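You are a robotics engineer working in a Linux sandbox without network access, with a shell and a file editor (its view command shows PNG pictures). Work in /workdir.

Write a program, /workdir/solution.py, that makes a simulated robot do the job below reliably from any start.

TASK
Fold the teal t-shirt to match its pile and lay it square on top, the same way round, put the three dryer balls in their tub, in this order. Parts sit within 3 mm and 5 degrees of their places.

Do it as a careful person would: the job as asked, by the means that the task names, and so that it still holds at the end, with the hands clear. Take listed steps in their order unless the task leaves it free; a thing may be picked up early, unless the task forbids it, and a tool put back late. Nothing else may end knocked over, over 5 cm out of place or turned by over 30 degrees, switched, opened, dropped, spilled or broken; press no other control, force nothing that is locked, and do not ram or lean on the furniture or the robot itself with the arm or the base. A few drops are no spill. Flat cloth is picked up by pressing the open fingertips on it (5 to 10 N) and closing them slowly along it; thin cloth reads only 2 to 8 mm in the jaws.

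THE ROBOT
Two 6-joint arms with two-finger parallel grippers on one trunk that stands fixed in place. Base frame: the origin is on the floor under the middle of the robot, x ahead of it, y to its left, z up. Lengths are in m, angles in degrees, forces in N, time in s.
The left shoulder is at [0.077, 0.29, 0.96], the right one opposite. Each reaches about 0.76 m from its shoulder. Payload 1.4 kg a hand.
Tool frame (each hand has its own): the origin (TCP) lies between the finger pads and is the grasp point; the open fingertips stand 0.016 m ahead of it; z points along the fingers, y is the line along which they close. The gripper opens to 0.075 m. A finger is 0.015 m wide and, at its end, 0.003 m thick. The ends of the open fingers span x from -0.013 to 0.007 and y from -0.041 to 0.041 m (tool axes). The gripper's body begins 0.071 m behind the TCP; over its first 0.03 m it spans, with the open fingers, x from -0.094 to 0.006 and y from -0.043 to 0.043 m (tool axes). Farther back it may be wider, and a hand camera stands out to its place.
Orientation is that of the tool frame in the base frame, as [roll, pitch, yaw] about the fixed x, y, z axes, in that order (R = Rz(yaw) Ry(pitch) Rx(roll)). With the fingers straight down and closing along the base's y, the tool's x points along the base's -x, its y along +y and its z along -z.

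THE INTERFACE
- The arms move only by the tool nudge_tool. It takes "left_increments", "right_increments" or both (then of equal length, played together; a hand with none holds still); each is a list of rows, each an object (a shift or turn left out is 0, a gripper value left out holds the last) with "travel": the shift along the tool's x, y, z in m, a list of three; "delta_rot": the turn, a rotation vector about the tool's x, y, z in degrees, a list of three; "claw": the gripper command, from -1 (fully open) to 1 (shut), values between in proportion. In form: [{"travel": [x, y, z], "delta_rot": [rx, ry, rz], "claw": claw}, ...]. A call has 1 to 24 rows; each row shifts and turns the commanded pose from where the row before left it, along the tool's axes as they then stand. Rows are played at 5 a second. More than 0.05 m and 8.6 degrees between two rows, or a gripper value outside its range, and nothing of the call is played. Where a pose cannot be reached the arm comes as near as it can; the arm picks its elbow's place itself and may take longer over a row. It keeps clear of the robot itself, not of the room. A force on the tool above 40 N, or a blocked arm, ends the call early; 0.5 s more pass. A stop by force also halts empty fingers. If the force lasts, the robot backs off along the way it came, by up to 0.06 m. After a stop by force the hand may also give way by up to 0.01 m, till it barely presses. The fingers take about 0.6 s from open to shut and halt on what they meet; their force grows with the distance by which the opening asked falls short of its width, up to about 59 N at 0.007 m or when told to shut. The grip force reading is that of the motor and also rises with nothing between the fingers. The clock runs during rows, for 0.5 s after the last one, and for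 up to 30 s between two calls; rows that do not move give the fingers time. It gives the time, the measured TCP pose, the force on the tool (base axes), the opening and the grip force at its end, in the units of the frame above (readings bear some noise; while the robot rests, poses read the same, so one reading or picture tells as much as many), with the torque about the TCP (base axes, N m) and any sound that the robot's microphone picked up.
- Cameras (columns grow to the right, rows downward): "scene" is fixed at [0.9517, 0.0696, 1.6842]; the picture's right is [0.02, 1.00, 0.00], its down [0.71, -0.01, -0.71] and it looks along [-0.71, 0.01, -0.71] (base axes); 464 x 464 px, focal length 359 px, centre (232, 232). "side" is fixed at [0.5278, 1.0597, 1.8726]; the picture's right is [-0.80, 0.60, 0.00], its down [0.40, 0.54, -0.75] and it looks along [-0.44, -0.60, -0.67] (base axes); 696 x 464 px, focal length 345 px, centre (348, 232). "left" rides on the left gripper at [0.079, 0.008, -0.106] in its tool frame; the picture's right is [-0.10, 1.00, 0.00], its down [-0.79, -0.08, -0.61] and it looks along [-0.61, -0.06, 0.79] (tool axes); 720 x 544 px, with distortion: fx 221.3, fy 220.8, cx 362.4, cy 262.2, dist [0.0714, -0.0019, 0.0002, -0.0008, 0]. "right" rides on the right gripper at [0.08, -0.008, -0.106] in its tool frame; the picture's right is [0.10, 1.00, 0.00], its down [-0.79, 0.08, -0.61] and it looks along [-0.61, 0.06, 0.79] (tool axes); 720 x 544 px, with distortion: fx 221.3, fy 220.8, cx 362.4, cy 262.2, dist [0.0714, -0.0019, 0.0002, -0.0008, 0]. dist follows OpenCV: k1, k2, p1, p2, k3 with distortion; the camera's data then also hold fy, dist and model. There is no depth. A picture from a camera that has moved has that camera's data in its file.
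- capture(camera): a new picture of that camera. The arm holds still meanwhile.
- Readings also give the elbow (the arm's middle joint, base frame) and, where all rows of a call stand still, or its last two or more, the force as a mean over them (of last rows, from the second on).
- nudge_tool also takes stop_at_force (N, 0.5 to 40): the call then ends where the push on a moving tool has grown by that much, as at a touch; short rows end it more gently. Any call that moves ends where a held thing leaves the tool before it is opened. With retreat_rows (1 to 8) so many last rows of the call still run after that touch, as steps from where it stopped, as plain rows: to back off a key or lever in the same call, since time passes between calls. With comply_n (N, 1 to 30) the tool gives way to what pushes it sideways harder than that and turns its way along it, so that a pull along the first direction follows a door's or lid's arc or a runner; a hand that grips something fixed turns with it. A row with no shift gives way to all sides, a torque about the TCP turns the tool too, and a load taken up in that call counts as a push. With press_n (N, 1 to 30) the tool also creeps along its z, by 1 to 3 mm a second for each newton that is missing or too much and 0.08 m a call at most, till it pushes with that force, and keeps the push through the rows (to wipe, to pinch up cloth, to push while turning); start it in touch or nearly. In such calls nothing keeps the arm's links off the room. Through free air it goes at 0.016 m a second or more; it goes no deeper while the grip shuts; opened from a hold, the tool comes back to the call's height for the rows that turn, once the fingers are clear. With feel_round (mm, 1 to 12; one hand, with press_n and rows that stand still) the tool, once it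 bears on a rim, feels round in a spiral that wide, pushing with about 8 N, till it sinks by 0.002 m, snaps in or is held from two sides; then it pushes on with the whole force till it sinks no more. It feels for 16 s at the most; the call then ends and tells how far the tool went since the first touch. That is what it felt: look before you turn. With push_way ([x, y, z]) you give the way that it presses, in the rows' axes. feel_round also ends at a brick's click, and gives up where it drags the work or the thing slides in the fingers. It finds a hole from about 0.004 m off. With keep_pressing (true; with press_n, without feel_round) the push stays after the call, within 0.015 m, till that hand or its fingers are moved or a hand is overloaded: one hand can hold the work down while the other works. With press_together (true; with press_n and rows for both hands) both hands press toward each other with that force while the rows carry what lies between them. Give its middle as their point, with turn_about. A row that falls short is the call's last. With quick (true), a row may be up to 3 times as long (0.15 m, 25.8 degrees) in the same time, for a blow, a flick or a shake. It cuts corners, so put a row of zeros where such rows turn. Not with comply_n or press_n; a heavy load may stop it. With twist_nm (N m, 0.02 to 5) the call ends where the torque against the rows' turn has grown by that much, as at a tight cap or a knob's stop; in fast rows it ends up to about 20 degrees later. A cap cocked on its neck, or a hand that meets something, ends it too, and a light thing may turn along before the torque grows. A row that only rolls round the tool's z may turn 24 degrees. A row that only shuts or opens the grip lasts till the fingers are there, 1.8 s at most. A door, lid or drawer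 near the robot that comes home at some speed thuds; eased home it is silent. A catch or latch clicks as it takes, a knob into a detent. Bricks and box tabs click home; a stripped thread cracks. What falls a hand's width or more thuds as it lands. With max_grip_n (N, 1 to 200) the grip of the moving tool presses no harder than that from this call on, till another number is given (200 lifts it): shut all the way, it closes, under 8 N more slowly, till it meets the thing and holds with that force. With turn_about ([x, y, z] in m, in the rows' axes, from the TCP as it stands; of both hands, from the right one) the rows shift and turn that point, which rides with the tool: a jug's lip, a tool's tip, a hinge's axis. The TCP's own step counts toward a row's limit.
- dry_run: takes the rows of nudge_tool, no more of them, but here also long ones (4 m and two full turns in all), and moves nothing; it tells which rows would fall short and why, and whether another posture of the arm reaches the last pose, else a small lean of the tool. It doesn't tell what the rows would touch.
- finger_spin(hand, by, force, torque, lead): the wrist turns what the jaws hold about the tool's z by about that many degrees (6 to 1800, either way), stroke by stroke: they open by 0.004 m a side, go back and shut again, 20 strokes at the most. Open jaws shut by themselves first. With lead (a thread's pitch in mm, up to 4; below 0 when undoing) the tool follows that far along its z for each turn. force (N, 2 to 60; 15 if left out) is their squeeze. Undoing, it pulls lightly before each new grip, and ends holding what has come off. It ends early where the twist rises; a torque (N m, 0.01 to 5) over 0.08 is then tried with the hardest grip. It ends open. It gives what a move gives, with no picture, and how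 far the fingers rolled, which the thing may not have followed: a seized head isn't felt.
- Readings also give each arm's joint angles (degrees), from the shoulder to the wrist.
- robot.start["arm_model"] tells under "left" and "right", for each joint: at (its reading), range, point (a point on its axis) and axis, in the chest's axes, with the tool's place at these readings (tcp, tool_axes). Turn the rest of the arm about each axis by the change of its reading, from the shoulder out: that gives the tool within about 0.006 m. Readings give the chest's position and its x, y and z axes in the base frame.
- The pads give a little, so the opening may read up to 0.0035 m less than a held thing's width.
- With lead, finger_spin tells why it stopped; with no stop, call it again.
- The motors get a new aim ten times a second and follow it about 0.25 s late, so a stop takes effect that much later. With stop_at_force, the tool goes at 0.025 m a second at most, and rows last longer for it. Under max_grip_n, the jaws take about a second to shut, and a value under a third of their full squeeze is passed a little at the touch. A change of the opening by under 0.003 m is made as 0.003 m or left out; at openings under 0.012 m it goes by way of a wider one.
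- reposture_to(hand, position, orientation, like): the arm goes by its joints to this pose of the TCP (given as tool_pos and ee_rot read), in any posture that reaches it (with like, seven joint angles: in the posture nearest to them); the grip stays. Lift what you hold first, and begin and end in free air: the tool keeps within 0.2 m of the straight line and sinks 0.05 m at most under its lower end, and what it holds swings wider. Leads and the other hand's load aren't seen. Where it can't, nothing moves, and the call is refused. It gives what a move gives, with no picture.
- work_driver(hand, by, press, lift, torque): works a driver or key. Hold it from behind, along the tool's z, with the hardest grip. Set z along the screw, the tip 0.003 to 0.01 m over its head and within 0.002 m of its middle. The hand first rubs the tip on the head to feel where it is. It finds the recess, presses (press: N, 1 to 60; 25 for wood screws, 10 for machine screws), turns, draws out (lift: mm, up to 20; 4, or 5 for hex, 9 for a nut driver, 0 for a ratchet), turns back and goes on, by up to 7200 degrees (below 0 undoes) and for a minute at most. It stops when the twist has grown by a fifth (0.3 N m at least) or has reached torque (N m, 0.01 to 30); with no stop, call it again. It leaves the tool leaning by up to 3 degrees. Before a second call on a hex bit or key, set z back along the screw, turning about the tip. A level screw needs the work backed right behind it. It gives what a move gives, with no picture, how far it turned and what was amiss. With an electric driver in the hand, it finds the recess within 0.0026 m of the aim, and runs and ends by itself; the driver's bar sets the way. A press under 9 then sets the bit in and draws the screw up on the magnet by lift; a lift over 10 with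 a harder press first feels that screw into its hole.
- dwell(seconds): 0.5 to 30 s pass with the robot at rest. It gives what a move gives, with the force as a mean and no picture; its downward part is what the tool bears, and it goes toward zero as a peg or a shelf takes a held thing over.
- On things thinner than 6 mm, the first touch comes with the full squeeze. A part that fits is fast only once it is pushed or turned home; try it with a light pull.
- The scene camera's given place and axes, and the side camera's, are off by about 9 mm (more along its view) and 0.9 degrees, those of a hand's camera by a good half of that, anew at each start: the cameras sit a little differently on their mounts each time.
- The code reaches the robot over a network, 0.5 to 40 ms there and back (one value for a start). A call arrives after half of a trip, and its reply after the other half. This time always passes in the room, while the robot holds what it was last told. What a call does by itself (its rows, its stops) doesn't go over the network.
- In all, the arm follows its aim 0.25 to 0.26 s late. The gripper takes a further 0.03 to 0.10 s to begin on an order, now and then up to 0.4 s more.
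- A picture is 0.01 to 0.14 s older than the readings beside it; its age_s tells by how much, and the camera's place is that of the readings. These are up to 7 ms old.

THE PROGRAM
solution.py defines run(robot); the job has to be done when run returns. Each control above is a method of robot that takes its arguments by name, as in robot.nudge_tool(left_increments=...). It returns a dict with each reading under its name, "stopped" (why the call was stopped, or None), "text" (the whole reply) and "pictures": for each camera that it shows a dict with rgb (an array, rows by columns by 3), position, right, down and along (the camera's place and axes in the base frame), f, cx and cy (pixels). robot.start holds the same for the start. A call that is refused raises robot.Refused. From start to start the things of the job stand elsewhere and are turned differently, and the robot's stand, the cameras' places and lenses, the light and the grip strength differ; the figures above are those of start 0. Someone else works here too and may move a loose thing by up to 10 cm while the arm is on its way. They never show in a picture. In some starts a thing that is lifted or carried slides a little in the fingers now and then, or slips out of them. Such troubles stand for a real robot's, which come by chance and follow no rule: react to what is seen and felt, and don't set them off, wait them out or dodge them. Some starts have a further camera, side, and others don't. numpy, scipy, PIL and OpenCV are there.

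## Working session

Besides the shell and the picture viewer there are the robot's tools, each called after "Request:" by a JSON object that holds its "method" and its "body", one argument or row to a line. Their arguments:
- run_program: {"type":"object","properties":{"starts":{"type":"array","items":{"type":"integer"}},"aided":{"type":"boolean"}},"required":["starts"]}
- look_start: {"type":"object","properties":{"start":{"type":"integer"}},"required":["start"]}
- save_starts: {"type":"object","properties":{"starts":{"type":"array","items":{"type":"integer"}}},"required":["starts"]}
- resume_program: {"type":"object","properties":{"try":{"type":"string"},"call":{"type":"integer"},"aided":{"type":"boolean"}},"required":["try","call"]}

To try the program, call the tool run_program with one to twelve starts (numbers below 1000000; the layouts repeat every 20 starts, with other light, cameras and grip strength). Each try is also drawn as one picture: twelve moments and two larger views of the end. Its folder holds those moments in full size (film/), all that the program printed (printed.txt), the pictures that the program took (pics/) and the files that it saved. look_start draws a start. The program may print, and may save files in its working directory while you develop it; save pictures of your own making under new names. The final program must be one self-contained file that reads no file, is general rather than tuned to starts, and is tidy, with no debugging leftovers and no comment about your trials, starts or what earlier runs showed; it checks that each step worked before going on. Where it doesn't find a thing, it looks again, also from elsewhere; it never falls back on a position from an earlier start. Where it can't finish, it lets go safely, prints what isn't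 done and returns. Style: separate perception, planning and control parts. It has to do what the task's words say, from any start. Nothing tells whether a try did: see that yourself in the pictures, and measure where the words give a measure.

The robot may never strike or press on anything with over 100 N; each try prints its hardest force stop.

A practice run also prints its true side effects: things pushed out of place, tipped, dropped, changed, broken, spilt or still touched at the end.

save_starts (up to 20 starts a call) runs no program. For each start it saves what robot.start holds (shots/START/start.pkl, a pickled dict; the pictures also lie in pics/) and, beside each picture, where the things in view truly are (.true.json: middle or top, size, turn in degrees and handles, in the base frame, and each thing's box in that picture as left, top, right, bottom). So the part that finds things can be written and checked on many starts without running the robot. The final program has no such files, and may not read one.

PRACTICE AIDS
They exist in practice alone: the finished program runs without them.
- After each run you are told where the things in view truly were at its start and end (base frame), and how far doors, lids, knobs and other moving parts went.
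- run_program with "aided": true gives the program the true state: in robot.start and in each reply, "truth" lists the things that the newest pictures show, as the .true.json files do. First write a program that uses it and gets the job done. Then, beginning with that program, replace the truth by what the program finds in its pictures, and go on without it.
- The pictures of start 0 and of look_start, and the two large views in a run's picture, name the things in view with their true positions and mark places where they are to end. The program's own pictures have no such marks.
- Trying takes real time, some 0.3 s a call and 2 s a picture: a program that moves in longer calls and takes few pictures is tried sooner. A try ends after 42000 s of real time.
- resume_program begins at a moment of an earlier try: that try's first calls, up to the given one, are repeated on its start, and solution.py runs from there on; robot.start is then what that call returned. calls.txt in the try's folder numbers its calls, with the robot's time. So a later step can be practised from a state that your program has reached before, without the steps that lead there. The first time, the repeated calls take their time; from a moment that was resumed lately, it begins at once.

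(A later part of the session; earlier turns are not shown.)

Request:
{"method": "run_program", "body": {
  "starts": [0,1,2,3,4,5,6,7,8,9,10,11],
  "aided": true
}}

```text
start 0: the program ran to its end; ended at 130 s after 138 calls; force stops 0; side effects: none; picture: runs/008_start0/film.png
truly, at the start (base frame, m): teal t-shirt middle [0.421, 0.2, 0.775], its own corners (two of the hem, then the upper outer ends) [[0.502, 0.195, 0.742], [0.426, 0.177, 0.741], [0.404, 0.298, 0.741], [0.482, 0.127, 0.743]], the middle of its top edge [0.33, 0.253, 0.741], 17% lying open; dryer ball middle [0.55, -0.11, 0.773], turned -90.0 degrees; dryer ball middle [0.535, -0.19, 0.773], turned -50.0 degrees; dryer ball middle [0.47, -0.13, 0.773], turned -10.0 degrees; folded teal t-shirt middle [0.414, -0.381, 0.771], turned -84.0 degrees; folded teal t-shirt middle [0.428, -0.383, 0.75], turned -86.0 degrees
truly, at the end (base frame, m): teal t-shirt middle [0.434, -0.383, 0.806], its own corners (two of the hem, then the upper outer ends) [[0.449, -0.437, 0.786], [0.498, -0.483, 0.78], [0.541, -0.338, 0.787], [0.515, -0.402, 0.796]], the middle of its top edge [0.412, -0.323, 0.783], 22% lying open; dryer ball middle [0.55, -0.11, 0.773], turned -90.0 degrees; dryer ball middle [0.535, -0.19, 0.773], turned -50.0 degrees; dryer ball middle [0.47, -0.13, 0.773], turned -10.0 degrees; folded teal t-shirt middle [0.414, -0.381, 0.771], turned -84.0 degrees; folded teal t-shirt middle [0.428, -0.383, 0.75], turned -86.0 degrees
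min 41

start 1: the program ran to its end; ended at 94 s after 97 calls; force stops 0; side effects: wash tee is still touched; picture: runs/008_start1/film.png
truly, at the start (base frame, m): teal t-shirt middle [0.42, 0.22, 0.777], its own corners (two of the hem, then the upper outer ends) [[0.408, 0.287, 0.742], [0.438, 0.243, 0.742], [0.427, 0.111, 0.741], [0.357, 0.233, 0.745]], the middle of its top edge [0.414, 0.19, 0.803], 16% lying open; dryer ball middle [0.55, -0.11, 0.773], turned -90.0 degrees; dryer ball middle [0.535, -0.19, 0.773], turned -50.0 degrees; dryer ball middle [0.47, -0.13, 0.773], turned -10.0 degrees; folded teal t-shirt middle [0.391, -0.368, 0.771], turned -91.0 degrees; folded teal t-shirt middle [0.4, -0.377, 0.75], turned -93.0 degrees
truly, at the end (base frame, m): teal t-shirt middle [0.421, 0.155, 0.745], its own corners (two of the hem, then the upper outer ends) [[0.656, -0.023, 0.742], [0.537, 0.273, 0.741], [0.331, 0.424, 0.748], [0.309, -0.038, 0.74]], the middle of its top edge [0.217, 0.167, 0.742], 84% lying open; dryer ball middle [0.55, -0.111, 0.773], turned -90.0 degrees; dryer ball middle [0.534, -0.191, 0.773], turned -50.0 degrees; dryer ball middle [0.469, -0.131, 0.773], turned -10.0 degrees; ball tub middle [0.675, -0.151, 0.769], turned -90.0 degrees; dryer ball board middle [0.589, -0.152, 0.744], turned -90.0 degrees; folded teal t-shirt middle [0.391, -0.368, 0.771], turned -91.0 degrees; folded teal t-shirt middle [0.4, -0.377, 0.75], turned -93.0 degrees; red shorts middle [0.712, -0.395, 0.773], its own corners (two of the hem, then the upper outer ends) [[0.663, -0.384, 0.741], [0.669, -0.502, 0.741], [0.778, -0.514, 0.744], [0.804, -0.366, 0.743]], the middle of its top edge [0.733, -0.471, 0.741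], 18% lying open; tap mending board middle [0.52, -0.29, 0.464], turned -90.0 degrees
failed
min 30

start 2: the program ran to its end; ended at 151 s after 156 calls; force stops 1, the hardest at 51 N; side effects: none; picture: runs/008_start2/film.png
truly, at the start (base frame, m): teal t-shirt middle [0.42, 0.22, 0.777], its own corners (two of the hem, then the upper outer ends) [[0.408, 0.287, 0.742], [0.438, 0.243, 0.742], [0.427, 0.111, 0.741], [0.357, 0.233, 0.745]], the middle of its top edge [0.414, 0.19, 0.803], 16% lying open; dryer ball middle [0.55, -0.11, 0.773], turned -90.0 degrees; dryer ball middle [0.535, -0.19, 0.773], turned -50.0 degrees; dryer ball middle [0.47, -0.13, 0.773], turned -10.0 degrees; folded teal t-shirt middle [0.411, -0.381, 0.771], turned -97.0 degrees; folded teal t-shirt middle [0.42, -0.397, 0.75], turned -100.0 degrees
truly, at the end (base frame, m): teal t-shirt middle [0.449, -0.339, 0.78], its own corners (two of the hem, then the upper outer ends) [[0.49, -0.389, 0.787], [0.432, -0.227, 0.756], [0.548, -0.238, 0.753], [0.286, -0.45, 0.762]], the middle of its top edge [0.374, -0.263, 0.761], 37% lying open; dryer ball middle [0.55, -0.11, 0.773], turned -90.0 degrees; dryer ball middle [0.535, -0.19, 0.773], turned -50.0 degrees; dryer ball middle [0.47, -0.13, 0.773], turned -10.0 degrees; folded teal t-shirt middle [0.411, -0.381, 0.771], turned -97.0 degrees; folded teal t-shirt middle [0.42, -0.397, 0.75], turned -100.0 degrees
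min 43

start 3: the program ran to its end; ended at 145 s after 156 calls; force stops 0; side effects: none; picture: runs/008_start3/film.png
truly, at the start (base frame, m): teal t-shirt middle [0.42, 0.22, 0.777], its own corners (two of the hem, then the upper outer ends) [[0.408, 0.287, 0.742], [0.438, 0.243, 0.742], [0.427, 0.111, 0.741], [0.357, 0.233, 0.745]], the middle of its top edge [0.414, 0.19, 0.803], 16% lying open; dryer ball middle [0.55, -0.11, 0.773], turned -90.0 degrees; dryer ball middle [0.535, -0.19, 0.773], turned -50.0 degrees; dryer ball middle [0.47, -0.13, 0.773], turned -10.0 degrees; folded teal t-shirt middle [0.388, -0.371, 0.771], turned -86.0 degrees; folded teal t-shirt middle [0.4, -0.376, 0.75], turned -89.0 degrees
truly, at the end (base frame, m): teal t-shirt middle [0.386, -0.299, 0.782], its own corners (two of the hem, then the upper outer ends) [[0.42, -0.49, 0.742], [0.458, -0.489, 0.764], [0.4, -0.261, 0.804], [0.409, -0.208, 0.741]], the middle of its top edge [0.351, -0.163, 0.753], 29% lying open; dryer ball middle [0.55, -0.11, 0.773], turned -90.0 degrees; dryer ball middle [0.535, -0.19, 0.773], turned -50.0 degrees; dryer ball middle [0.47, -0.13, 0.773], turned -10.0 degrees; folded teal t-shirt middle [0.388, -0.371, 0.771], turned -86.0 degrees; folded teal t-shirt middle [0.4, -0.376, 0.75], turned -89.0 degrees
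min 45

start 4: the program ran to its end; ended at 171 s after 178 calls; force stops 0; side effects: none; picture: runs/008_start4/film.png
truly, at the start (base frame, m): teal t-shirt middle [0.421, 0.2, 0.775], its own corners (two of the hem, then the upper outer ends) [[0.502, 0.195, 0.742], [0.426, 0.177, 0.741], [0.404, 0.298, 0.741], [0.482, 0.127, 0.743]], the middle of its top edge [0.33, 0.253, 0.741], 17% lying open; dryer ball middle [0.55, -0.11, 0.773], turned -90.0 degrees; dryer ball middle [0.535, -0.19, 0.773], turned -50.0 degrees; dryer ball middle [0.47, -0.13, 0.773], turned -10.0 degrees; folded teal t-shirt middle [0.368, -0.387, 0.771], turned -88.0 degrees; folded teal t-shirt middle [0.378, -0.394, 0.75], turned -91.0 degrees
truly, at the end (base frame, m): teal t-shirt middle [0.382, -0.379, 0.803], its own corners (two of the hem, then the upper outer ends) [[0.383, -0.422, 0.803], [0.331, -0.359, 0.792], [0.365, -0.249, 0.742], [0.439, -0.505, 0.793]], the middle of its top edge [0.433, -0.36, 0.784], 25% lying open; dryer ball middle [0.55, -0.11, 0.773], turned -90.0 degrees; dryer ball middle [0.535, -0.19, 0.773], turned -50.0 degrees; dryer ball middle [0.47, -0.13, 0.773], turned -10.0 degrees; folded teal t-shirt middle [0.368, -0.387, 0.771], turned -88.0 degrees; folded teal t-shirt middle [0.378, -0.394, 0.75], turned -91.0 degrees
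min 53

start 5: the program ran to its end; ended at 151 s after 149 calls; force stops 0; side effects: none; picture: runs/008_start5/film.png
truly, at the start (base frame, m): teal t-shirt middle [0.42, 0.22, 0.777], its own corners (two of the hem, then the upper outer ends) [[0.408, 0.287, 0.742], [0.438, 0.243, 0.742], [0.427, 0.111, 0.741], [0.357, 0.233, 0.745]], the middle of its top edge [0.414, 0.19, 0.803], 16% lying open; dryer ball middle [0.55, -0.11, 0.773], turned -90.0 degrees; dryer ball middle [0.535, -0.19, 0.773], turned -50.0 degrees; dryer ball middle [0.47, -0.13, 0.773], turned -10.0 degrees; folded teal t-shirt middle [0.409, -0.387, 0.771], turned -82.0 degrees; folded teal t-shirt middle [0.423, -0.388, 0.75], turned -84.0 degrees
truly, at the end (base frame, m): teal t-shirt middle [0.426, -0.395, 0.791], its own corners (two of the hem, then the upper outer ends) [[0.542, -0.454, 0.762], [0.51, -0.351, 0.792], [0.512, -0.263, 0.76], [0.486, -0.522, 0.741]], the middle of its top edge [0.527, -0.407, 0.796], 32% lying open; dryer ball middle [0.55, -0.11, 0.773], turned -90.0 degrees; dryer ball middle [0.535, -0.19, 0.773], turned -50.0 degrees; dryer ball middle [0.47, -0.13, 0.773], turned -10.0 degrees; folded teal t-shirt middle [0.409, -0.387, 0.771], turned -82.0 degrees; folded teal t-shirt middle [0.423, -0.388, 0.75], turned -84.0 degrees
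min 48

start 6: the program ran to its end; ended at 148 s after 153 calls; force stops 0; side effects: none; picture: runs/008_start6/film.png
truly, at the start (base frame, m): teal t-shirt middle [0.421, 0.2, 0.775], its own corners (two of the hem, then the upper outer ends) [[0.502, 0.195, 0.742], [0.426, 0.177, 0.741], [0.404, 0.298, 0.741], [0.482, 0.127, 0.743]], the middle of its top edge [0.33, 0.253, 0.741], 17% lying open; dryer ball middle [0.55, -0.11, 0.773], turned -90.0 degrees; dryer ball middle [0.535, -0.19, 0.773], turned -50.0 degrees; dryer ball middle [0.47, -0.13, 0.773], turned -10.0 degrees; folded teal t-shirt middle [0.411, -0.371, 0.771], turned -91.0 degrees; folded teal t-shirt middle [0.42, -0.381, 0.75], turned -94.0 degrees
truly, at the end (base frame, m): teal t-shirt middle [0.439, -0.325, 0.783], its own corners (two of the hem, then the upper outer ends) [[0.474, -0.532, 0.787], [0.358, -0.491, 0.744], [0.36, -0.194, 0.749], [0.396, -0.258, 0.768]], the middle of its top edge [0.472, -0.142, 0.776], 33% lying open; dryer ball middle [0.55, -0.11, 0.773], turned -90.0 degrees; dryer ball middle [0.535, -0.19, 0.773], turned -50.0 degrees; dryer ball middle [0.449, -0.172, 0.773], turned -35.0 degrees; folded teal t-shirt middle [0.411, -0.371, 0.771], turned -91.0 degrees; folded teal t-shirt middle [0.42, -0.381, 0.75], turned -94.0 degrees
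min 42

start 7: the program ran to its end; ended at 154 s after 161 calls; force stops 0; side effects: wash tee is still touched; picture: runs/008_start7/film.png
truly, at the start (base frame, m): teal t-shirt middle [0.421, 0.2, 0.775], its own corners (two of the hem, then the upper outer ends) [[0.502, 0.195, 0.742], [0.426, 0.177, 0.741], [0.404, 0.298, 0.741], [0.482, 0.127, 0.743]], the middle of its top edge [0.33, 0.253, 0.741], 17% lying open; dryer ball middle [0.55, -0.11, 0.773], turned -90.0 degrees; dryer ball middle [0.535, -0.19, 0.773], turned -50.0 degrees; dryer ball middle [0.47, -0.13, 0.773], turned -10.0 degrees; folded teal t-shirt middle [0.385, -0.386, 0.771], turned -85.0 degrees; folded teal t-shirt middle [0.399, -0.389, 0.75], turned -88.0 degrees
truly, at the end (base frame, m): teal t-shirt middle [0.389, 0.144, 0.746], its own corners (two of the hem, then the upper outer ends) [[0.491, -0.068, 0.744], [0.245, -0.045, 0.742], [0.21, 0.316, 0.706], [0.435, 0.128, 0.744]], the middle of its top edge [0.457, 0.328, 0.743], 72% lying open; dryer ball middle [0.55, -0.11, 0.773], turned -90.0 degrees; dryer ball middle [0.535, -0.19, 0.773], turned -50.0 degrees; dryer ball middle [0.47, -0.13, 0.773], turned -10.0 degrees; dryer ball board middle [0.59, -0.15, 0.744], turned -90.0 degrees
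failed
min 31

start 8: the program ran to its end; ended at 150 s after 151 calls; force stops 0; side effects: none; picture: runs/008_start8/film.png
truly, at the start (base frame, m): teal t-shirt middle [0.421, 0.2, 0.775], its own corners (two of the hem, then the upper outer ends) [[0.502, 0.195, 0.742], [0.426, 0.177, 0.741], [0.404, 0.298, 0.741], [0.482, 0.127, 0.743]], the middle of its top edge [0.33, 0.253, 0.741], 17% lying open; dryer ball middle [0.55, -0.11, 0.773], turned -90.0 degrees; dryer ball middle [0.535, -0.19, 0.773], turned -50.0 degrees; dryer ball middle [0.47, -0.13, 0.773], turned -10.0 degrees; folded teal t-shirt middle [0.372, -0.38, 0.771], turned -90.0 degrees; folded teal t-shirt middle [0.382, -0.388, 0.75], turned -92.0 degrees; dryer ball board middle [0.59, -0.15, 0.744], turned -90.0 degrees; ball tub middle [0.675, -0.15, 0.769], turned -90.0 degrees
truly, at the end (base frame, m): teal t-shirt middle [0.391, -0.375, 0.798], its own corners (two of the hem, then the upper outer ends) [[0.411, -0.535, 0.75], [0.451, -0.491, 0.774], [0.433, -0.368, 0.799], [0.393, -0.359, 0.784]], the middle of its top edge [0.378, -0.283, 0.747], 25% lying open; dryer ball middle [0.55, -0.11, 0.773], turned -90.0 degrees; dryer ball middle [0.535, -0.19, 0.773], turned -50.0 degrees; dryer ball middle [0.47, -0.13, 0.773], turned -10.0 degrees; folded teal t-shirt middle [0.372, -0.38, 0.771], turned -90.0 degrees; folded teal t-shirt middle [0.382, -0.388, 0.75], turned -92.0 degrees
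min 46

start 9: the program ran to its end; ended at 134 s after 132 calls; force stops 0; side effects: none; picture: runs/008_start9/film.png
truly, at the start (base frame, m): teal t-shirt middle [0.421, 0.2, 0.775], its own corners (two of the hem, then the upper outer ends) [[0.502, 0.195, 0.742], [0.426, 0.177, 0.741], [0.404, 0.298, 0.741], [0.482, 0.127, 0.743]], the middle of its top edge [0.33, 0.253, 0.741], 17% lying open; dryer ball middle [0.55, -0.11, 0.773], turned -90.0 degrees; dryer ball middle [0.535, -0.19, 0.773], turned -50.0 degrees; dryer ball middle [0.47, -0.13, 0.773], turned -10.0 degrees; folded teal t-shirt middle [0.379, -0.385, 0.771], turned -86.0 degrees; folded teal t-shirt middle [0.392, -0.389, 0.75], turned -88.0 degrees
truly, at the end (base frame, m): teal t-shirt middle [0.4, -0.393, 0.807], its own corners (two of the hem, then the upper outer ends) [[0.425, -0.462, 0.783], [0.489, -0.36, 0.805], [0.285, -0.328, 0.79], [0.382, -0.413, 0.782]], the middle of its top edge [0.333, -0.36, 0.783], 22% lying open; dryer ball middle [0.55, -0.11, 0.773], turned -90.0 degrees; dryer ball middle [0.535, -0.19, 0.773], turned -50.0 degrees; dryer ball middle [0.47, -0.13, 0.773], turned -10.0 degrees; folded teal t-shirt middle [0.377, -0.396, 0.771], turned -90.0 degrees; folded teal t-shirt middle [0.392, -0.389, 0.75], turned -88.0 degrees
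min 44

start 10: the program ran to its end; ended at 150 s after 153 calls; force stops 1, the hardest at 67 N; side effects: none; picture: runs/008_start10/film.png
truly, at the start (base frame, m): teal t-shirt middle [0.42, 0.22, 0.777], its own corners (two of the hem, then the upper outer ends) [[0.408, 0.287, 0.742], [0.438, 0.243, 0.742], [0.427, 0.111, 0.741], [0.357, 0.233, 0.745]], the middle of its top edge [0.414, 0.19, 0.803], 16% lying open; dryer ball middle [0.55, -0.11, 0.773], turned -90.0 degrees; dryer ball middle [0.535, -0.19, 0.773], turned -50.0 degrees; dryer ball middle [0.47, -0.13, 0.773], turned -10.0 degrees; folded teal t-shirt middle [0.413, -0.38, 0.771], turned -95.0 degrees; folded teal t-shirt middle [0.422, -0.393, 0.75], turned -97.0 degrees
truly, at the end (base frame, m): teal t-shirt middle [0.428, 0.191, 0.745], its own corners (two of the hem, then the upper outer ends) [[0.67, 0.348, 0.745], [0.625, 0.049, 0.742], [0.326, 0.196, 0.758], [0.29, 0.415, 0.747]], the middle of its top edge [0.212, 0.143, 0.741], 78% lying open; dryer ball middle [0.509, -0.164, 0.773], turned -14.0 degrees; dryer ball middle [0.528, -0.209, 0.773], turned -42.0 degrees; dryer ball middle [0.464, -0.142, 0.773], turned -8.0 degrees
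failed
min 45

start 11: the program ran to its end; ended at 141 s after 143 calls; force stops 1, the hardest at 58 N; side effects: none; picture: runs/008_start11/film.png
truly, at the start (base frame, m): teal t-shirt middle [0.421, 0.2, 0.775], its own corners (two of the hem, then the upper outer ends) [[0.502, 0.195, 0.742], [0.426, 0.177, 0.741], [0.404, 0.298, 0.741], [0.482, 0.127, 0.743]], the middle of its top edge [0.33, 0.253, 0.741], 17% lying open; dryer ball middle [0.55, -0.11, 0.773], turned -90.0 degrees; dryer ball middle [0.535, -0.19, 0.773], turned -50.0 degrees; dryer ball middle [0.47, -0.13, 0.773], turned -10.0 degrees; folded teal t-shirt middle [0.427, -0.379, 0.771], turned -91.0 degrees; folded teal t-shirt middle [0.436, -0.388, 0.75], turned -94.0 degrees
truly, at the end (base frame, m): teal t-shirt middle [0.443, -0.344, 0.786], its own corners (two of the hem, then the upper outer ends) [[0.475, -0.584, 0.742], [0.454, -0.444, 0.831], [0.535, -0.218, 0.765], [0.426, -0.24, 0.742]], the middle of its top edge [0.427, -0.181, 0.763], 33% lying open; dryer ball middle [0.549, -0.111, 0.773], turned -90.0 degrees; dryer ball middle [0.533, -0.187, 0.773], turned -51.0 degrees; dryer ball middle [0.449, -0.251, 0.764], turned 68.0 degrees; folded teal t-shirt middle [0.411, -0.38, 0.771], turned -93.0 degrees; folded teal t-shirt middle [0.436, -0.389, 0.75], turned -94.0 degrees
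min 46
```

```bash
cd /workdir; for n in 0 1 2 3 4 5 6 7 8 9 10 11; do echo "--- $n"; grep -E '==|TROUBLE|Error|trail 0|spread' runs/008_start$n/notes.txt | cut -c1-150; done
```

```text
--- 0
15 t=12 == tips min 1
28 t=27 trail 0.510 [0.36  0.018]
41 t=43 == hold Sh toward min 15
45 t=46 spread truth: ov 0.89 err 0.045 dbl 1 | blind: ov 0.89 err 0.043 dbl 1 open 0.56 print 0.0006
45 t=46 TROUBLE the right hand cannot pinch at [0.49 0.48]
49 t=48 == hold Sh toward min 16
53 t=51 spread truth: ov 0.89 err 0.044 dbl 1 | blind: ov 0.89 err 0.044 dbl 1 open 0.56 print 0.0005
53 t=51 TROUBLE the right hand cannot pinch at [0.5  0.48]
57 t=54 == hold Sh toward min 16
61 t=56 spread truth: ov 0.89 err 0.047 dbl 1 | blind: ov 0.89 err 0.048 dbl 1 open 0.56 print 0.0006
61 t=56 TROUBLE the right hand cannot pinch at [0.49 0.48]
65 t=59 == hold Sh toward min 16
69 t=62 spread truth: ov 0.89 err 0.044 dbl 1 | blind: ov 0.89 err 0.045 dbl 1 open 0.56 print 0.0006
69 t=62 TROUBLE the right hand cannot pinch at [0.5  0.48]
73 t=65 == sides 0 min 17
77 t=67 spread truth: ov 0.89 err 0.047 dbl 1 | blind: ov 0.89 err 0.042 dbl 1 open 0.56 print 0.0006
77 t=67 TROUBLE not collar near
81 t=70 == sides 0 min 17
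85 t=73 spread truth: ov 0.89 err 0.045 dbl 1 | blind: ov 0.89 err 0.046 dbl 1 open 0.56 print 0.0006
85 t=73 TROUBLE not collar near
89 t=76 == cross 0 min 18
95 t=84 TROUBLE stopped in row 4 (right hand): the held thing left the tool; the commanded pose is now the measured one
101 t=89 == cross 0 min 21
116 t=106 == transport 0 min 27
--- 1
16 t=12 == tips min 1
29 t=27 trail 0.496 [0.41  0.036]
45 t=44 == hold Sh fling min 15
49 t=46 spread truth: ov 0.87 err 0.025 dbl 1 | blind: ov 0.87 err 0.025 dbl 1 open 0.72 print 0.0012
66 t=63 == hold Sh fling 0.19 min 21
70 t=66 spread truth: ov 0.90 err 0.066 dbl 0 | blind: ov 0.89 err 0.070 dbl 1 open 0.77 print 0.0051
87 t=83 == sides 1 min 27
91 t=86 spread truth: ov 0.91 err 0.045 dbl 0 | blind: ov 0.91 err 0.045 dbl 0 open 0.84 print 0.0054
96 t=92 TROUBLE the left hand holds no cloth
    if side==1 and v%4<2: s.fold_over({'right':sleeve(),'left':hem()},side,{'right':0.103,'left':wh})
--- 2
14 t=11 == tips min 1
27 t=25 trail 0.494 [0.396 0.036]
42 t=42 == hold Sl edge min 15
46 t=44 spread truth: ov 0.89 err 0.019 dbl 1 | blind: ov 0.89 err 0.019 dbl 1 open 0.7 print 0.0006
50 t=49 TROUBLE a hand fell short of its aim
54 t=52 == hold Sl edge min 15
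58 t=54 spread truth: ov 0.89 err 0.021 dbl 1 | blind: ov 0.89 err 0.021 dbl 1 open 0.7 print 0.0007
62 t=58 TROUBLE a hand fell short of its aim
66 t=62 == hold Hem drag min 16
70 t=64 spread truth: ov 0.89 err 0.021 dbl 1 | blind: ov 0.89 err 0.021 dbl 1 open 0.7 print 0.0006
75 t=70 TROUBLE the right hand holds no cloth
81 t=75 == hold Hem drag min 19
85 t=78 spread truth: ov 0.89 err 0.020 dbl 1 | blind: ov 0.89 err 0.020 dbl 1 open 0.7 print 0.0007
90 t=83 TROUBLE the right hand holds no cloth
96 t=89 == sides 2 min 22
100 t=91 spread truth: ov 0.89 err 0.019 dbl 1 | blind: ov 0.89 err 0.019 dbl 1 open 0.7 print 0.0007
100 t=91 TROUBLE not collar near
104 t=94 == sides 2 min 22
108 t=97 spread truth: ov 0.90 err 0.019 dbl 1 | blind: ov 0.90 err 0.019 dbl 1 open 0.7 print 0.0006
108 t=97 TROUBLE not collar near
112 t=99 == cross 2 min 22
120 t=107 TROUBLE the right hand cannot reach [0.62 0.22 0.79]
126 t=112 == cross 2 min 25
130 t=117 TROUBLE stopped in row 7 (left hand): the force on the tool passed its limit at 51 N (the readings are from after the stop) (hand on the oth
134 t=120 == transport 1 min 27
--- 3
15 t=12 == tips min 1
28 t=25 trail 0.502 [0.394 0.032]
43 t=42 == hold Sl away min 15
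47 t=45 spread truth: ov 0.90 err 0.024 dbl 1 | blind: ov 0.90 err 0.024 dbl 1 open 0.71 print 0.0007
51 t=49 TROUBLE a hand fell short of its aim
55 t=52 == hold Sl away min 16
59 t=54 spread truth: ov 0.89 err 0.024 dbl 1 | blind: ov 0.89 err 0.023 dbl 1 open 0.71 print 0.0007
63 t=58 TROUBLE a hand fell short of its aim
67 t=62 == hold Hem away min 16
71 t=64 spread truth: ov 0.89 err 0.024 dbl 1 | blind: ov 0.89 err 0.024 dbl 1 open 0.71 print 0.0007
87 t=82 == hold Sh twist 0.12 min 23
91 t=85 spread truth: ov 0.84 err 0.061 dbl 1 | blind: ov 0.83 err 0.118 dbl 0 open 0.72 print 0.0000
91 t=85 TROUBLE the right hand cannot pinch at [0.55 0.38]
95 t=88 == hold Sh twist 0.12 min 24
99 t=91 spread truth: ov 0.83 err 0.061 dbl 1 | blind: ov 0.83 err 0.118 dbl 0 open 0.72 print 0.0000
99 t=91 TROUBLE the right hand cannot pinch at [0.55 0.38]
103 t=94 == sides 3 min 24
107 t=96 spread truth: ov 0.84 err 0.061 dbl 1 | blind: ov 0.83 err 0.118 dbl 0 open 0.72 print 0.0000
107 t=96 TROUBLE not collar near
111 t=100 == sides 3 min 25
115 t=102 spread truth: ov 0.84 err 0.061 dbl 1 | blind: ov 0.83 err 0.117 dbl 0 open 0.72 print 0.0000
115 t=102 TROUBLE not collar near
119 t=106 == cross 3 min 25
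134 t=121 == transport 1 min 30
--- 4
16 t=12 == tips min 1
29 t=27 trail 0.556 [ 0.342 -0.026]
41 t=41 == hold Sh away min 14
45 t=43 spread truth: ov 0.85 err 0.054 dbl 1 | blind: ov 0.85 err 0.053 dbl 1 open 0.59 print 0.0015
45 t=43 TROUBLE the right hand cannot pinch at [0.49 0.49]
49 t=46 == hold Sh away min 15
53 t=49 spread truth: ov 0.85 err 0.045 dbl 1 | blind: ov 0.79 err 0.131 dbl 1 open 0.59 print 0.0015
53 t=49 TROUBLE the right hand cannot pinch at [0.49 0.49]
57 t=51 == hold Hem away min 15
61 t=54 spread truth: ov 0.84 err 0.044 dbl 1 | blind: ov 0.79 err 0.131 dbl 1 open 0.59 print 0.0015
76 t=70 == hold Sl edge min 20
80 t=73 spread truth: ov 0.79 err 0.082 dbl 1 | blind: ov 0.80 err 0.150 dbl 0 open 0.66 print 0.0044
99 t=91 == hold Hem drag min 28
103 t=94 spread truth: ov 0.91 err 0.081 dbl 0 | blind: ov 0.91 err 0.080 dbl 0 open 0.66 print 0.0107
111 t=104 == sides 4 min 31
115 t=107 spread truth: ov 0.86 err 0.060 dbl 0 | blind: ov 0.87 err 0.150 dbl 1 open 0.8 print 0.0061
120 t=114 TROUBLE the left hand holds no cloth
126 t=118 == sides 4 min 34
130 t=121 spread truth: ov 0.87 err 0.060 dbl 0 | blind: ov 0.86 err 0.150 dbl 1 open 0.81 print 0.0048
135 t=127 TROUBLE the left hand holds no cloth
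141 t=131 == cross 4 min 36
156 t=147 == transport 2 min 46
--- 5
14 t=11 == tips min 1
27 t=25 trail 0.509 [0.426 0.02 ]
41 t=42 == hold Sl edge min 15
45 t=45 spread truth: ov 0.91 err 0.023 dbl 1 | blind: ov 0.91 err 0.023 dbl 1 open 0.73 print 0.0011
49 t=49 TROUBLE a hand fell short of its aim
53 t=52 == hold Sl edge min 16
57 t=55 spread truth: ov 0.91 err 0.022 dbl 1 | blind: ov 0.91 err 0.022 dbl 1 open 0.73 print 0.0010
61 t=59 TROUBLE a hand fell short of its aim
65 t=62 == hold Hem drag min 17
69 t=65 spread truth: ov 0.91 err 0.021 dbl 1 | blind: ov 0.91 err 0.021 dbl 1 open 0.73 print 0.0010
77 t=77 == hold Sh toward min 21
81 t=80 spread truth: ov 0.61 err 0.093 dbl 1 | blind: ov 0.63 err 0.095 dbl 0 open 0.63 print 0.0013
96 t=97 == sides 5 min 27
100 t=100 spread truth: ov 0.90 err 0.053 dbl 0 | blind: ov 0.90 err 0.053 dbl 0 open 0.81 print 0.0052
100 t=100 TROUBLE the left hand cannot pinch at [0.68 0.  ]
104 t=103 == sides 5 min 28
108 t=106 spread truth: ov 0.90 err 0.053 dbl 0 | blind: ov 0.90 err 0.053 dbl 0 open 0.81 print 0.0052
108 t=106 TROUBLE the left hand cannot pinch at [0.68 0.  ]
112 t=109 == cross 5 min 28
127 t=126 == transport 2 min 34
--- 6
15 t=12 == tips min 1
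28 t=27 trail 0.524 [0.352 0.006]
42 t=44 == hold Sh edge 0.2 min 16
46 t=47 spread truth: ov 0.83 err 0.050 dbl 1 | blind: ov 0.83 err 0.050 dbl 1 open 0.61 print 0.0011
46 t=47 TROUBLE the right hand cannot pinch at [0.45 0.49]
50 t=50 == hold Sh edge 0.2 min 16
54 t=52 spread truth: ov 0.82 err 0.053 dbl 1 | blind: ov 0.82 err 0.053 dbl 1 open 0.61 print 0.0010
54 t=52 TROUBLE the right hand cannot pinch at [0.45 0.49]
58 t=55 == hold Hem drag min 16
62 t=58 spread truth: ov 0.83 err 0.053 dbl 1 | blind: ov 0.83 err 0.053 dbl 1 open 0.61 print 0.0010
67 t=63 TROUBLE the right hand cannot reach [0.82 0.01 0.79]
73 t=68 == hold Hem drag min 19
77 t=71 spread truth: ov 0.84 err 0.055 dbl 1 | blind: ov 0.84 err 0.056 dbl 1 open 0.61 print 0.0011
82 t=77 TROUBLE the right hand cannot reach [ 0.81 -0.01  0.79]
88 t=81 == sides 6 min 21
92 t=84 spread truth: ov 0.85 err 0.057 dbl 1 | blind: ov 0.85 err 0.057 dbl 1 open 0.61 print 0.0011
92 t=84 TROUBLE not collar near
96 t=87 == sides 6 min 22
100 t=89 spread truth: ov 0.85 err 0.056 dbl 1 | blind: ov 0.85 err 0.055 dbl 1 open 0.61 print 0.0011
100 t=89 TROUBLE not collar near
104 t=92 == cross 6 min 22
109 t=99 TROUBLE the right hand holds no cloth
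115 t=104 == cross 6 min 25
124 t=114 TROUBLE stopped in row 5 (right hand): the held thing left the tool; the commanded pose is now the measured one
131 t=120 == transport 3 min 30
--- 7
15 t=12 == tips min 1
28 t=27 trail 0.522 [0.41  0.004]
42 t=43 == hold Sl edge min 15
46 t=46 spread truth: ov 0.81 err 0.064 dbl 1 | blind: ov 0.81 err 0.064 dbl 1 open 0.6 print 0.0014
67 t=66 == hold Hem swap min 23
71 t=69 spread truth: ov 0.86 err 0.063 dbl 0 | blind: ov 0.85 err 0.143 dbl 1 open 0.72 print 0.0020
72 t=72 TROUBLE a hand fell short of its aim
76 t=76 == hold Hem swap min 24
80 t=78 spread truth: ov 0.87 err 0.062 dbl 0 | blind: ov 0.86 err 0.143 dbl 1 open 0.72 print 0.0000
81 t=81 TROUBLE stopped in row 7 (left hand): the arm was blocked (arm near the other arm); the commanded pose is now the measured one
85 t=84 == hold Hem away min 24
89 t=87 spread truth: ov 0.86 err 0.069 dbl 1 | blind: ov 0.86 err 0.144 dbl 1 open 0.72 print 0.0014
90 t=90 TROUBLE a hand fell short of its aim
94 t=93 == hold Hem away min 25
98 t=96 spread truth: ov 0.87 err 0.060 dbl 0 | blind: ov 0.86 err 0.143 dbl 1 open 0.72 print 0.0000
99 t=99 TROUBLE a hand fell short of its aim
103 t=102 == hold Sl edge min 25
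107 t=104 spread truth: ov 0.86 err 0.063 dbl 0 | blind: ov 0.85 err 0.144 dbl 1 open 0.72 print 0.0018
108 t=107 TROUBLE a hand fell short of its aim
112 t=110 == hold Sl edge min 26
116 t=112 spread truth: ov 0.87 err 0.060 dbl 0 | blind: ov 0.86 err 0.143 dbl 1 open 0.72 print 0.0000
117 t=115 TROUBLE a hand fell short of its aim
121 t=118 == hold Hem drag min 26
125 t=120 spread truth: ov 0.86 err 0.060 dbl 0 | blind: ov 0.86 err 0.143 dbl 1 open 0.72 print 0.0000
126 t=123 TROUBLE stopped in row 7 (left hand): the arm was blocked (arm near the other arm); the commanded pose is now the measured one
130 t=126 == hold Hem drag min 27
134 t=129 spread truth: ov 0.86 err 0.063 dbl 0 | blind: ov 0.85 err 0.143 dbl 1 open 0.72 print 0.0018
135 t=132 TROUBLE a hand fell short of its aim
139 t=136 == sides 7 min 27
143 t=138 spread truth: ov 0.87 err 0.060 dbl 0 | blind: ov 0.86 err 0.142 dbl 1 open 0.72 print 0.0000
143 t=138 TROUBLE not collar near
147 t=141 == sides 7 min 28
151 t=144 spread truth: ov 0.86 err 0.060 dbl 0 | blind: ov 0.86 err 0.143 dbl 1 open 0.72 print 0.0000
151 t=144 TROUBLE not collar near
155 t=147 == cross 7 min 28
160 t=153 TROUBLE the left hand holds no cloth
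--- 8
15 t=12 == tips min 1
28 t=27 trail 0.533 [0.316 0.006]
41 t=42 == hold Sl edge min 15
45 t=45 spread truth: ov 0.85 err 0.055 dbl 1 | blind: ov 0.85 err 0.053 dbl 1 open 0.59 print 0.0010
64 t=64 == hold Hem drag min 22
68 t=67 spread truth: ov 0.88 err 0.060 dbl 0 | blind: ov 0.89 err 0.080 dbl 0 open 0.77 print 0.0000
69 t=70 TROUBLE a hand fell short of its aim
73 t=73 == hold Hem drag min 22
77 t=76 spread truth: ov 0.89 err 0.060 dbl 0 | blind: ov 0.89 err 0.073 dbl 0 open 0.77 print 0.0000
78 t=78 TROUBLE a hand fell short of its aim
82 t=82 == hold Sh twist 0.11 min 23
86 t=84 spread truth: ov 0.89 err 0.060 dbl 0 | blind: ov 0.89 err 0.073 dbl 0 open 0.77 print 0.0000
86 t=84 TROUBLE the right hand cannot pinch at [0.46 0.32]
90 t=87 == hold Sh twist 0.11 min 23
94 t=90 spread truth: ov 0.88 err 0.061 dbl 0 | blind: ov 0.89 err 0.080 dbl 0 open 0.77 print 0.0000
94 t=90 TROUBLE the right hand cannot pinch at [0.48 0.31]
98 t=93 == sides 8 min 24
102 t=96 spread truth: ov 0.89 err 0.061 dbl 0 | blind: ov 0.89 err 0.080 dbl 0 open 0.77 print 0.0000
102 t=96 TROUBLE not collar near
106 t=99 == sides 8 min 24
110 t=102 spread truth: ov 0.89 err 0.061 dbl 0 | blind: ov 0.89 err 0.080 dbl 0 open 0.77 print 0.0000
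110 t=102 TROUBLE not collar near
114 t=105 == cross 8 min 24
129 t=122 == transport 4 min 30
--- 9
14 t=11 == tips min 1
27 t=26 trail 0.513 [0.378 0.018]
40 t=40 == hold Sh edge 0.2 min 14
44 t=43 spread truth: ov 0.72 err 0.065 dbl 1 | blind: ov 0.72 err 0.065 dbl 1 open 0.6 print 0.0007
61 t=62 == hold Hem away min 22
65 t=65 spread truth: ov 0.66 err 0.120 dbl 0 | blind: ov 0.71 err 0.139 dbl 0 open 0.47 print 0.0000
66 t=68 TROUBLE stopped in row 5 (right hand): the arm was blocked (forearm on the other arm); the commanded pose is now the measured one
70 t=70 == hold Hem away min 22
74 t=72 spread truth: ov 0.66 err 0.120 dbl 0 | blind: ov 0.71 err 0.140 dbl 0 open 0.47 print 0.0000
75 t=74 TROUBLE a hand fell short of its aim
79 t=77 == sides 9 min 23
83 t=80 spread truth: ov 0.66 err 0.122 dbl 0 | blind: ov 0.72 err 0.141 dbl 0 open 0.47 print 0.0000
83 t=80 TROUBLE not collar near
87 t=83 == sides 9 min 23
91 t=85 spread truth: ov 0.67 err 0.122 dbl 0 | blind: ov 0.72 err 0.141 dbl 0 open 0.47 print 0.0000
91 t=85 TROUBLE not collar near
95 t=88 == cross 9 min 24
110 t=110 == transport 4 min 32
--- 10
15 t=12 == tips min 1
28 t=26 trail 0.463 [0.372 0.07 ]
40 t=40 trail 0.526 [0.404 0.006]
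54 t=57 == hold Sl fling min 20
58 t=60 spread truth: ov 0.90 err 0.027 dbl 1 | blind: ov 0.90 err 0.027 dbl 1 open 0.75 print 0.0000
62 t=64 TROUBLE a hand fell short of its aim
66 t=68 == hold Sl fling min 22
70 t=70 spread truth: ov 0.90 err 0.027 dbl 1 | blind: ov 0.90 err 0.027 dbl 1 open 0.74 print 0.0000
74 t=74 TROUBLE a hand fell short of its aim
78 t=78 == hold Hem away min 23
82 t=80 spread truth: ov 0.90 err 0.027 dbl 1 | blind: ov 0.90 err 0.027 dbl 1 open 0.74 print 0.0000
82 t=80 TROUBLE the right hand cannot pinch at [0.54 0.53]
86 t=83 == hold Hem away min 24
90 t=85 spread truth: ov 0.90 err 0.027 dbl 1 | blind: ov 0.90 err 0.027 dbl 1 open 0.74 print 0.0000
90 t=85 TROUBLE the right hand cannot pinch at [0.54 0.53]
94 t=88 == hold Sh edge 0.2 min 24
98 t=91 spread truth: ov 0.90 err 0.026 dbl 1 | blind: ov 0.90 err 0.026 dbl 1 open 0.74 print 0.0000
103 t=96 TROUBLE stopped in row 1 (left hand): the force on the tool passed its limit at 67 N (the readings are from after the stop); the commanded po
109 t=101 == hold Sh edge 0.2 min 26
113 t=103 spread truth: ov 0.91 err 0.026 dbl 1 | blind: ov 0.91 err 0.026 dbl 1 open 0.75 print 0.0000
128 t=120 == hold Hem drag min 32
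132 t=122 spread truth: ov 0.94 err 0.036 dbl 0 | blind: ov 0.93 err 0.048 dbl 1 open 0.89 print 0.0000
140 t=133 == sides 10 min 37
144 t=136 spread truth: ov 0.94 err 0.028 dbl 0 | blind: ov 0.94 err 0.028 dbl 0 open 0.96 print 0.0000
152 t=149 TROUBLE stopped in row 1 (left hand): the arm was blocked (arm near the other arm); the commanded pose is now the measured one
    if k==0: s.fold_over({hs:sleeve()},side,{hs:0.103})
--- 11
15 t=12 == tips min 1
28 t=31 trail 0.491 [0.302 0.054]
42 t=47 == hold Sl edge min 17
46 t=50 spread truth: ov 0.81 err 0.019 dbl 1 | blind: ov 0.81 err 0.019 dbl 1 open 0.59 print 0.0000
64 t=68 == hold Hem drag min 24
68 t=70 spread truth: ov 0.84 err 0.081 dbl 1 | blind: ov 0.86 err 0.109 dbl 0 open 0.65 print 0.0000
69 t=72 TROUBLE stopped in row 5 (left hand): the arm was blocked (arm near the other arm); the commanded pose is now the measured one
73 t=75 == hold Hem drag min 25
77 t=78 spread truth: ov 0.84 err 0.081 dbl 1 | blind: ov 0.87 err 0.114 dbl 1 open 0.65 print 0.0000
78 t=80 TROUBLE a hand fell short of its aim
82 t=82 == sides 11 min 25
86 t=85 spread truth: ov 0.83 err 0.081 dbl 1 | blind: ov 0.86 err 0.107 dbl 0 open 0.65 print 0.0000
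86 t=85 TROUBLE not collar near
90 t=88 == sides 11 min 25
94 t=91 spread truth: ov 0.83 err 0.081 dbl 1 | blind: ov 0.86 err 0.114 dbl 0 open 0.65 print 0.0000
94 t=91 TROUBLE not collar near
98 t=94 == cross 11 min 26
102 t=98 TROUBLE stopped in row 6 (left hand): the force on the tool passed its limit at 58 N (the readings are from after the stop) (hand on the othe
106 t=101 == cross 11 min 27
121 t=118 == transport 5 min 32
```

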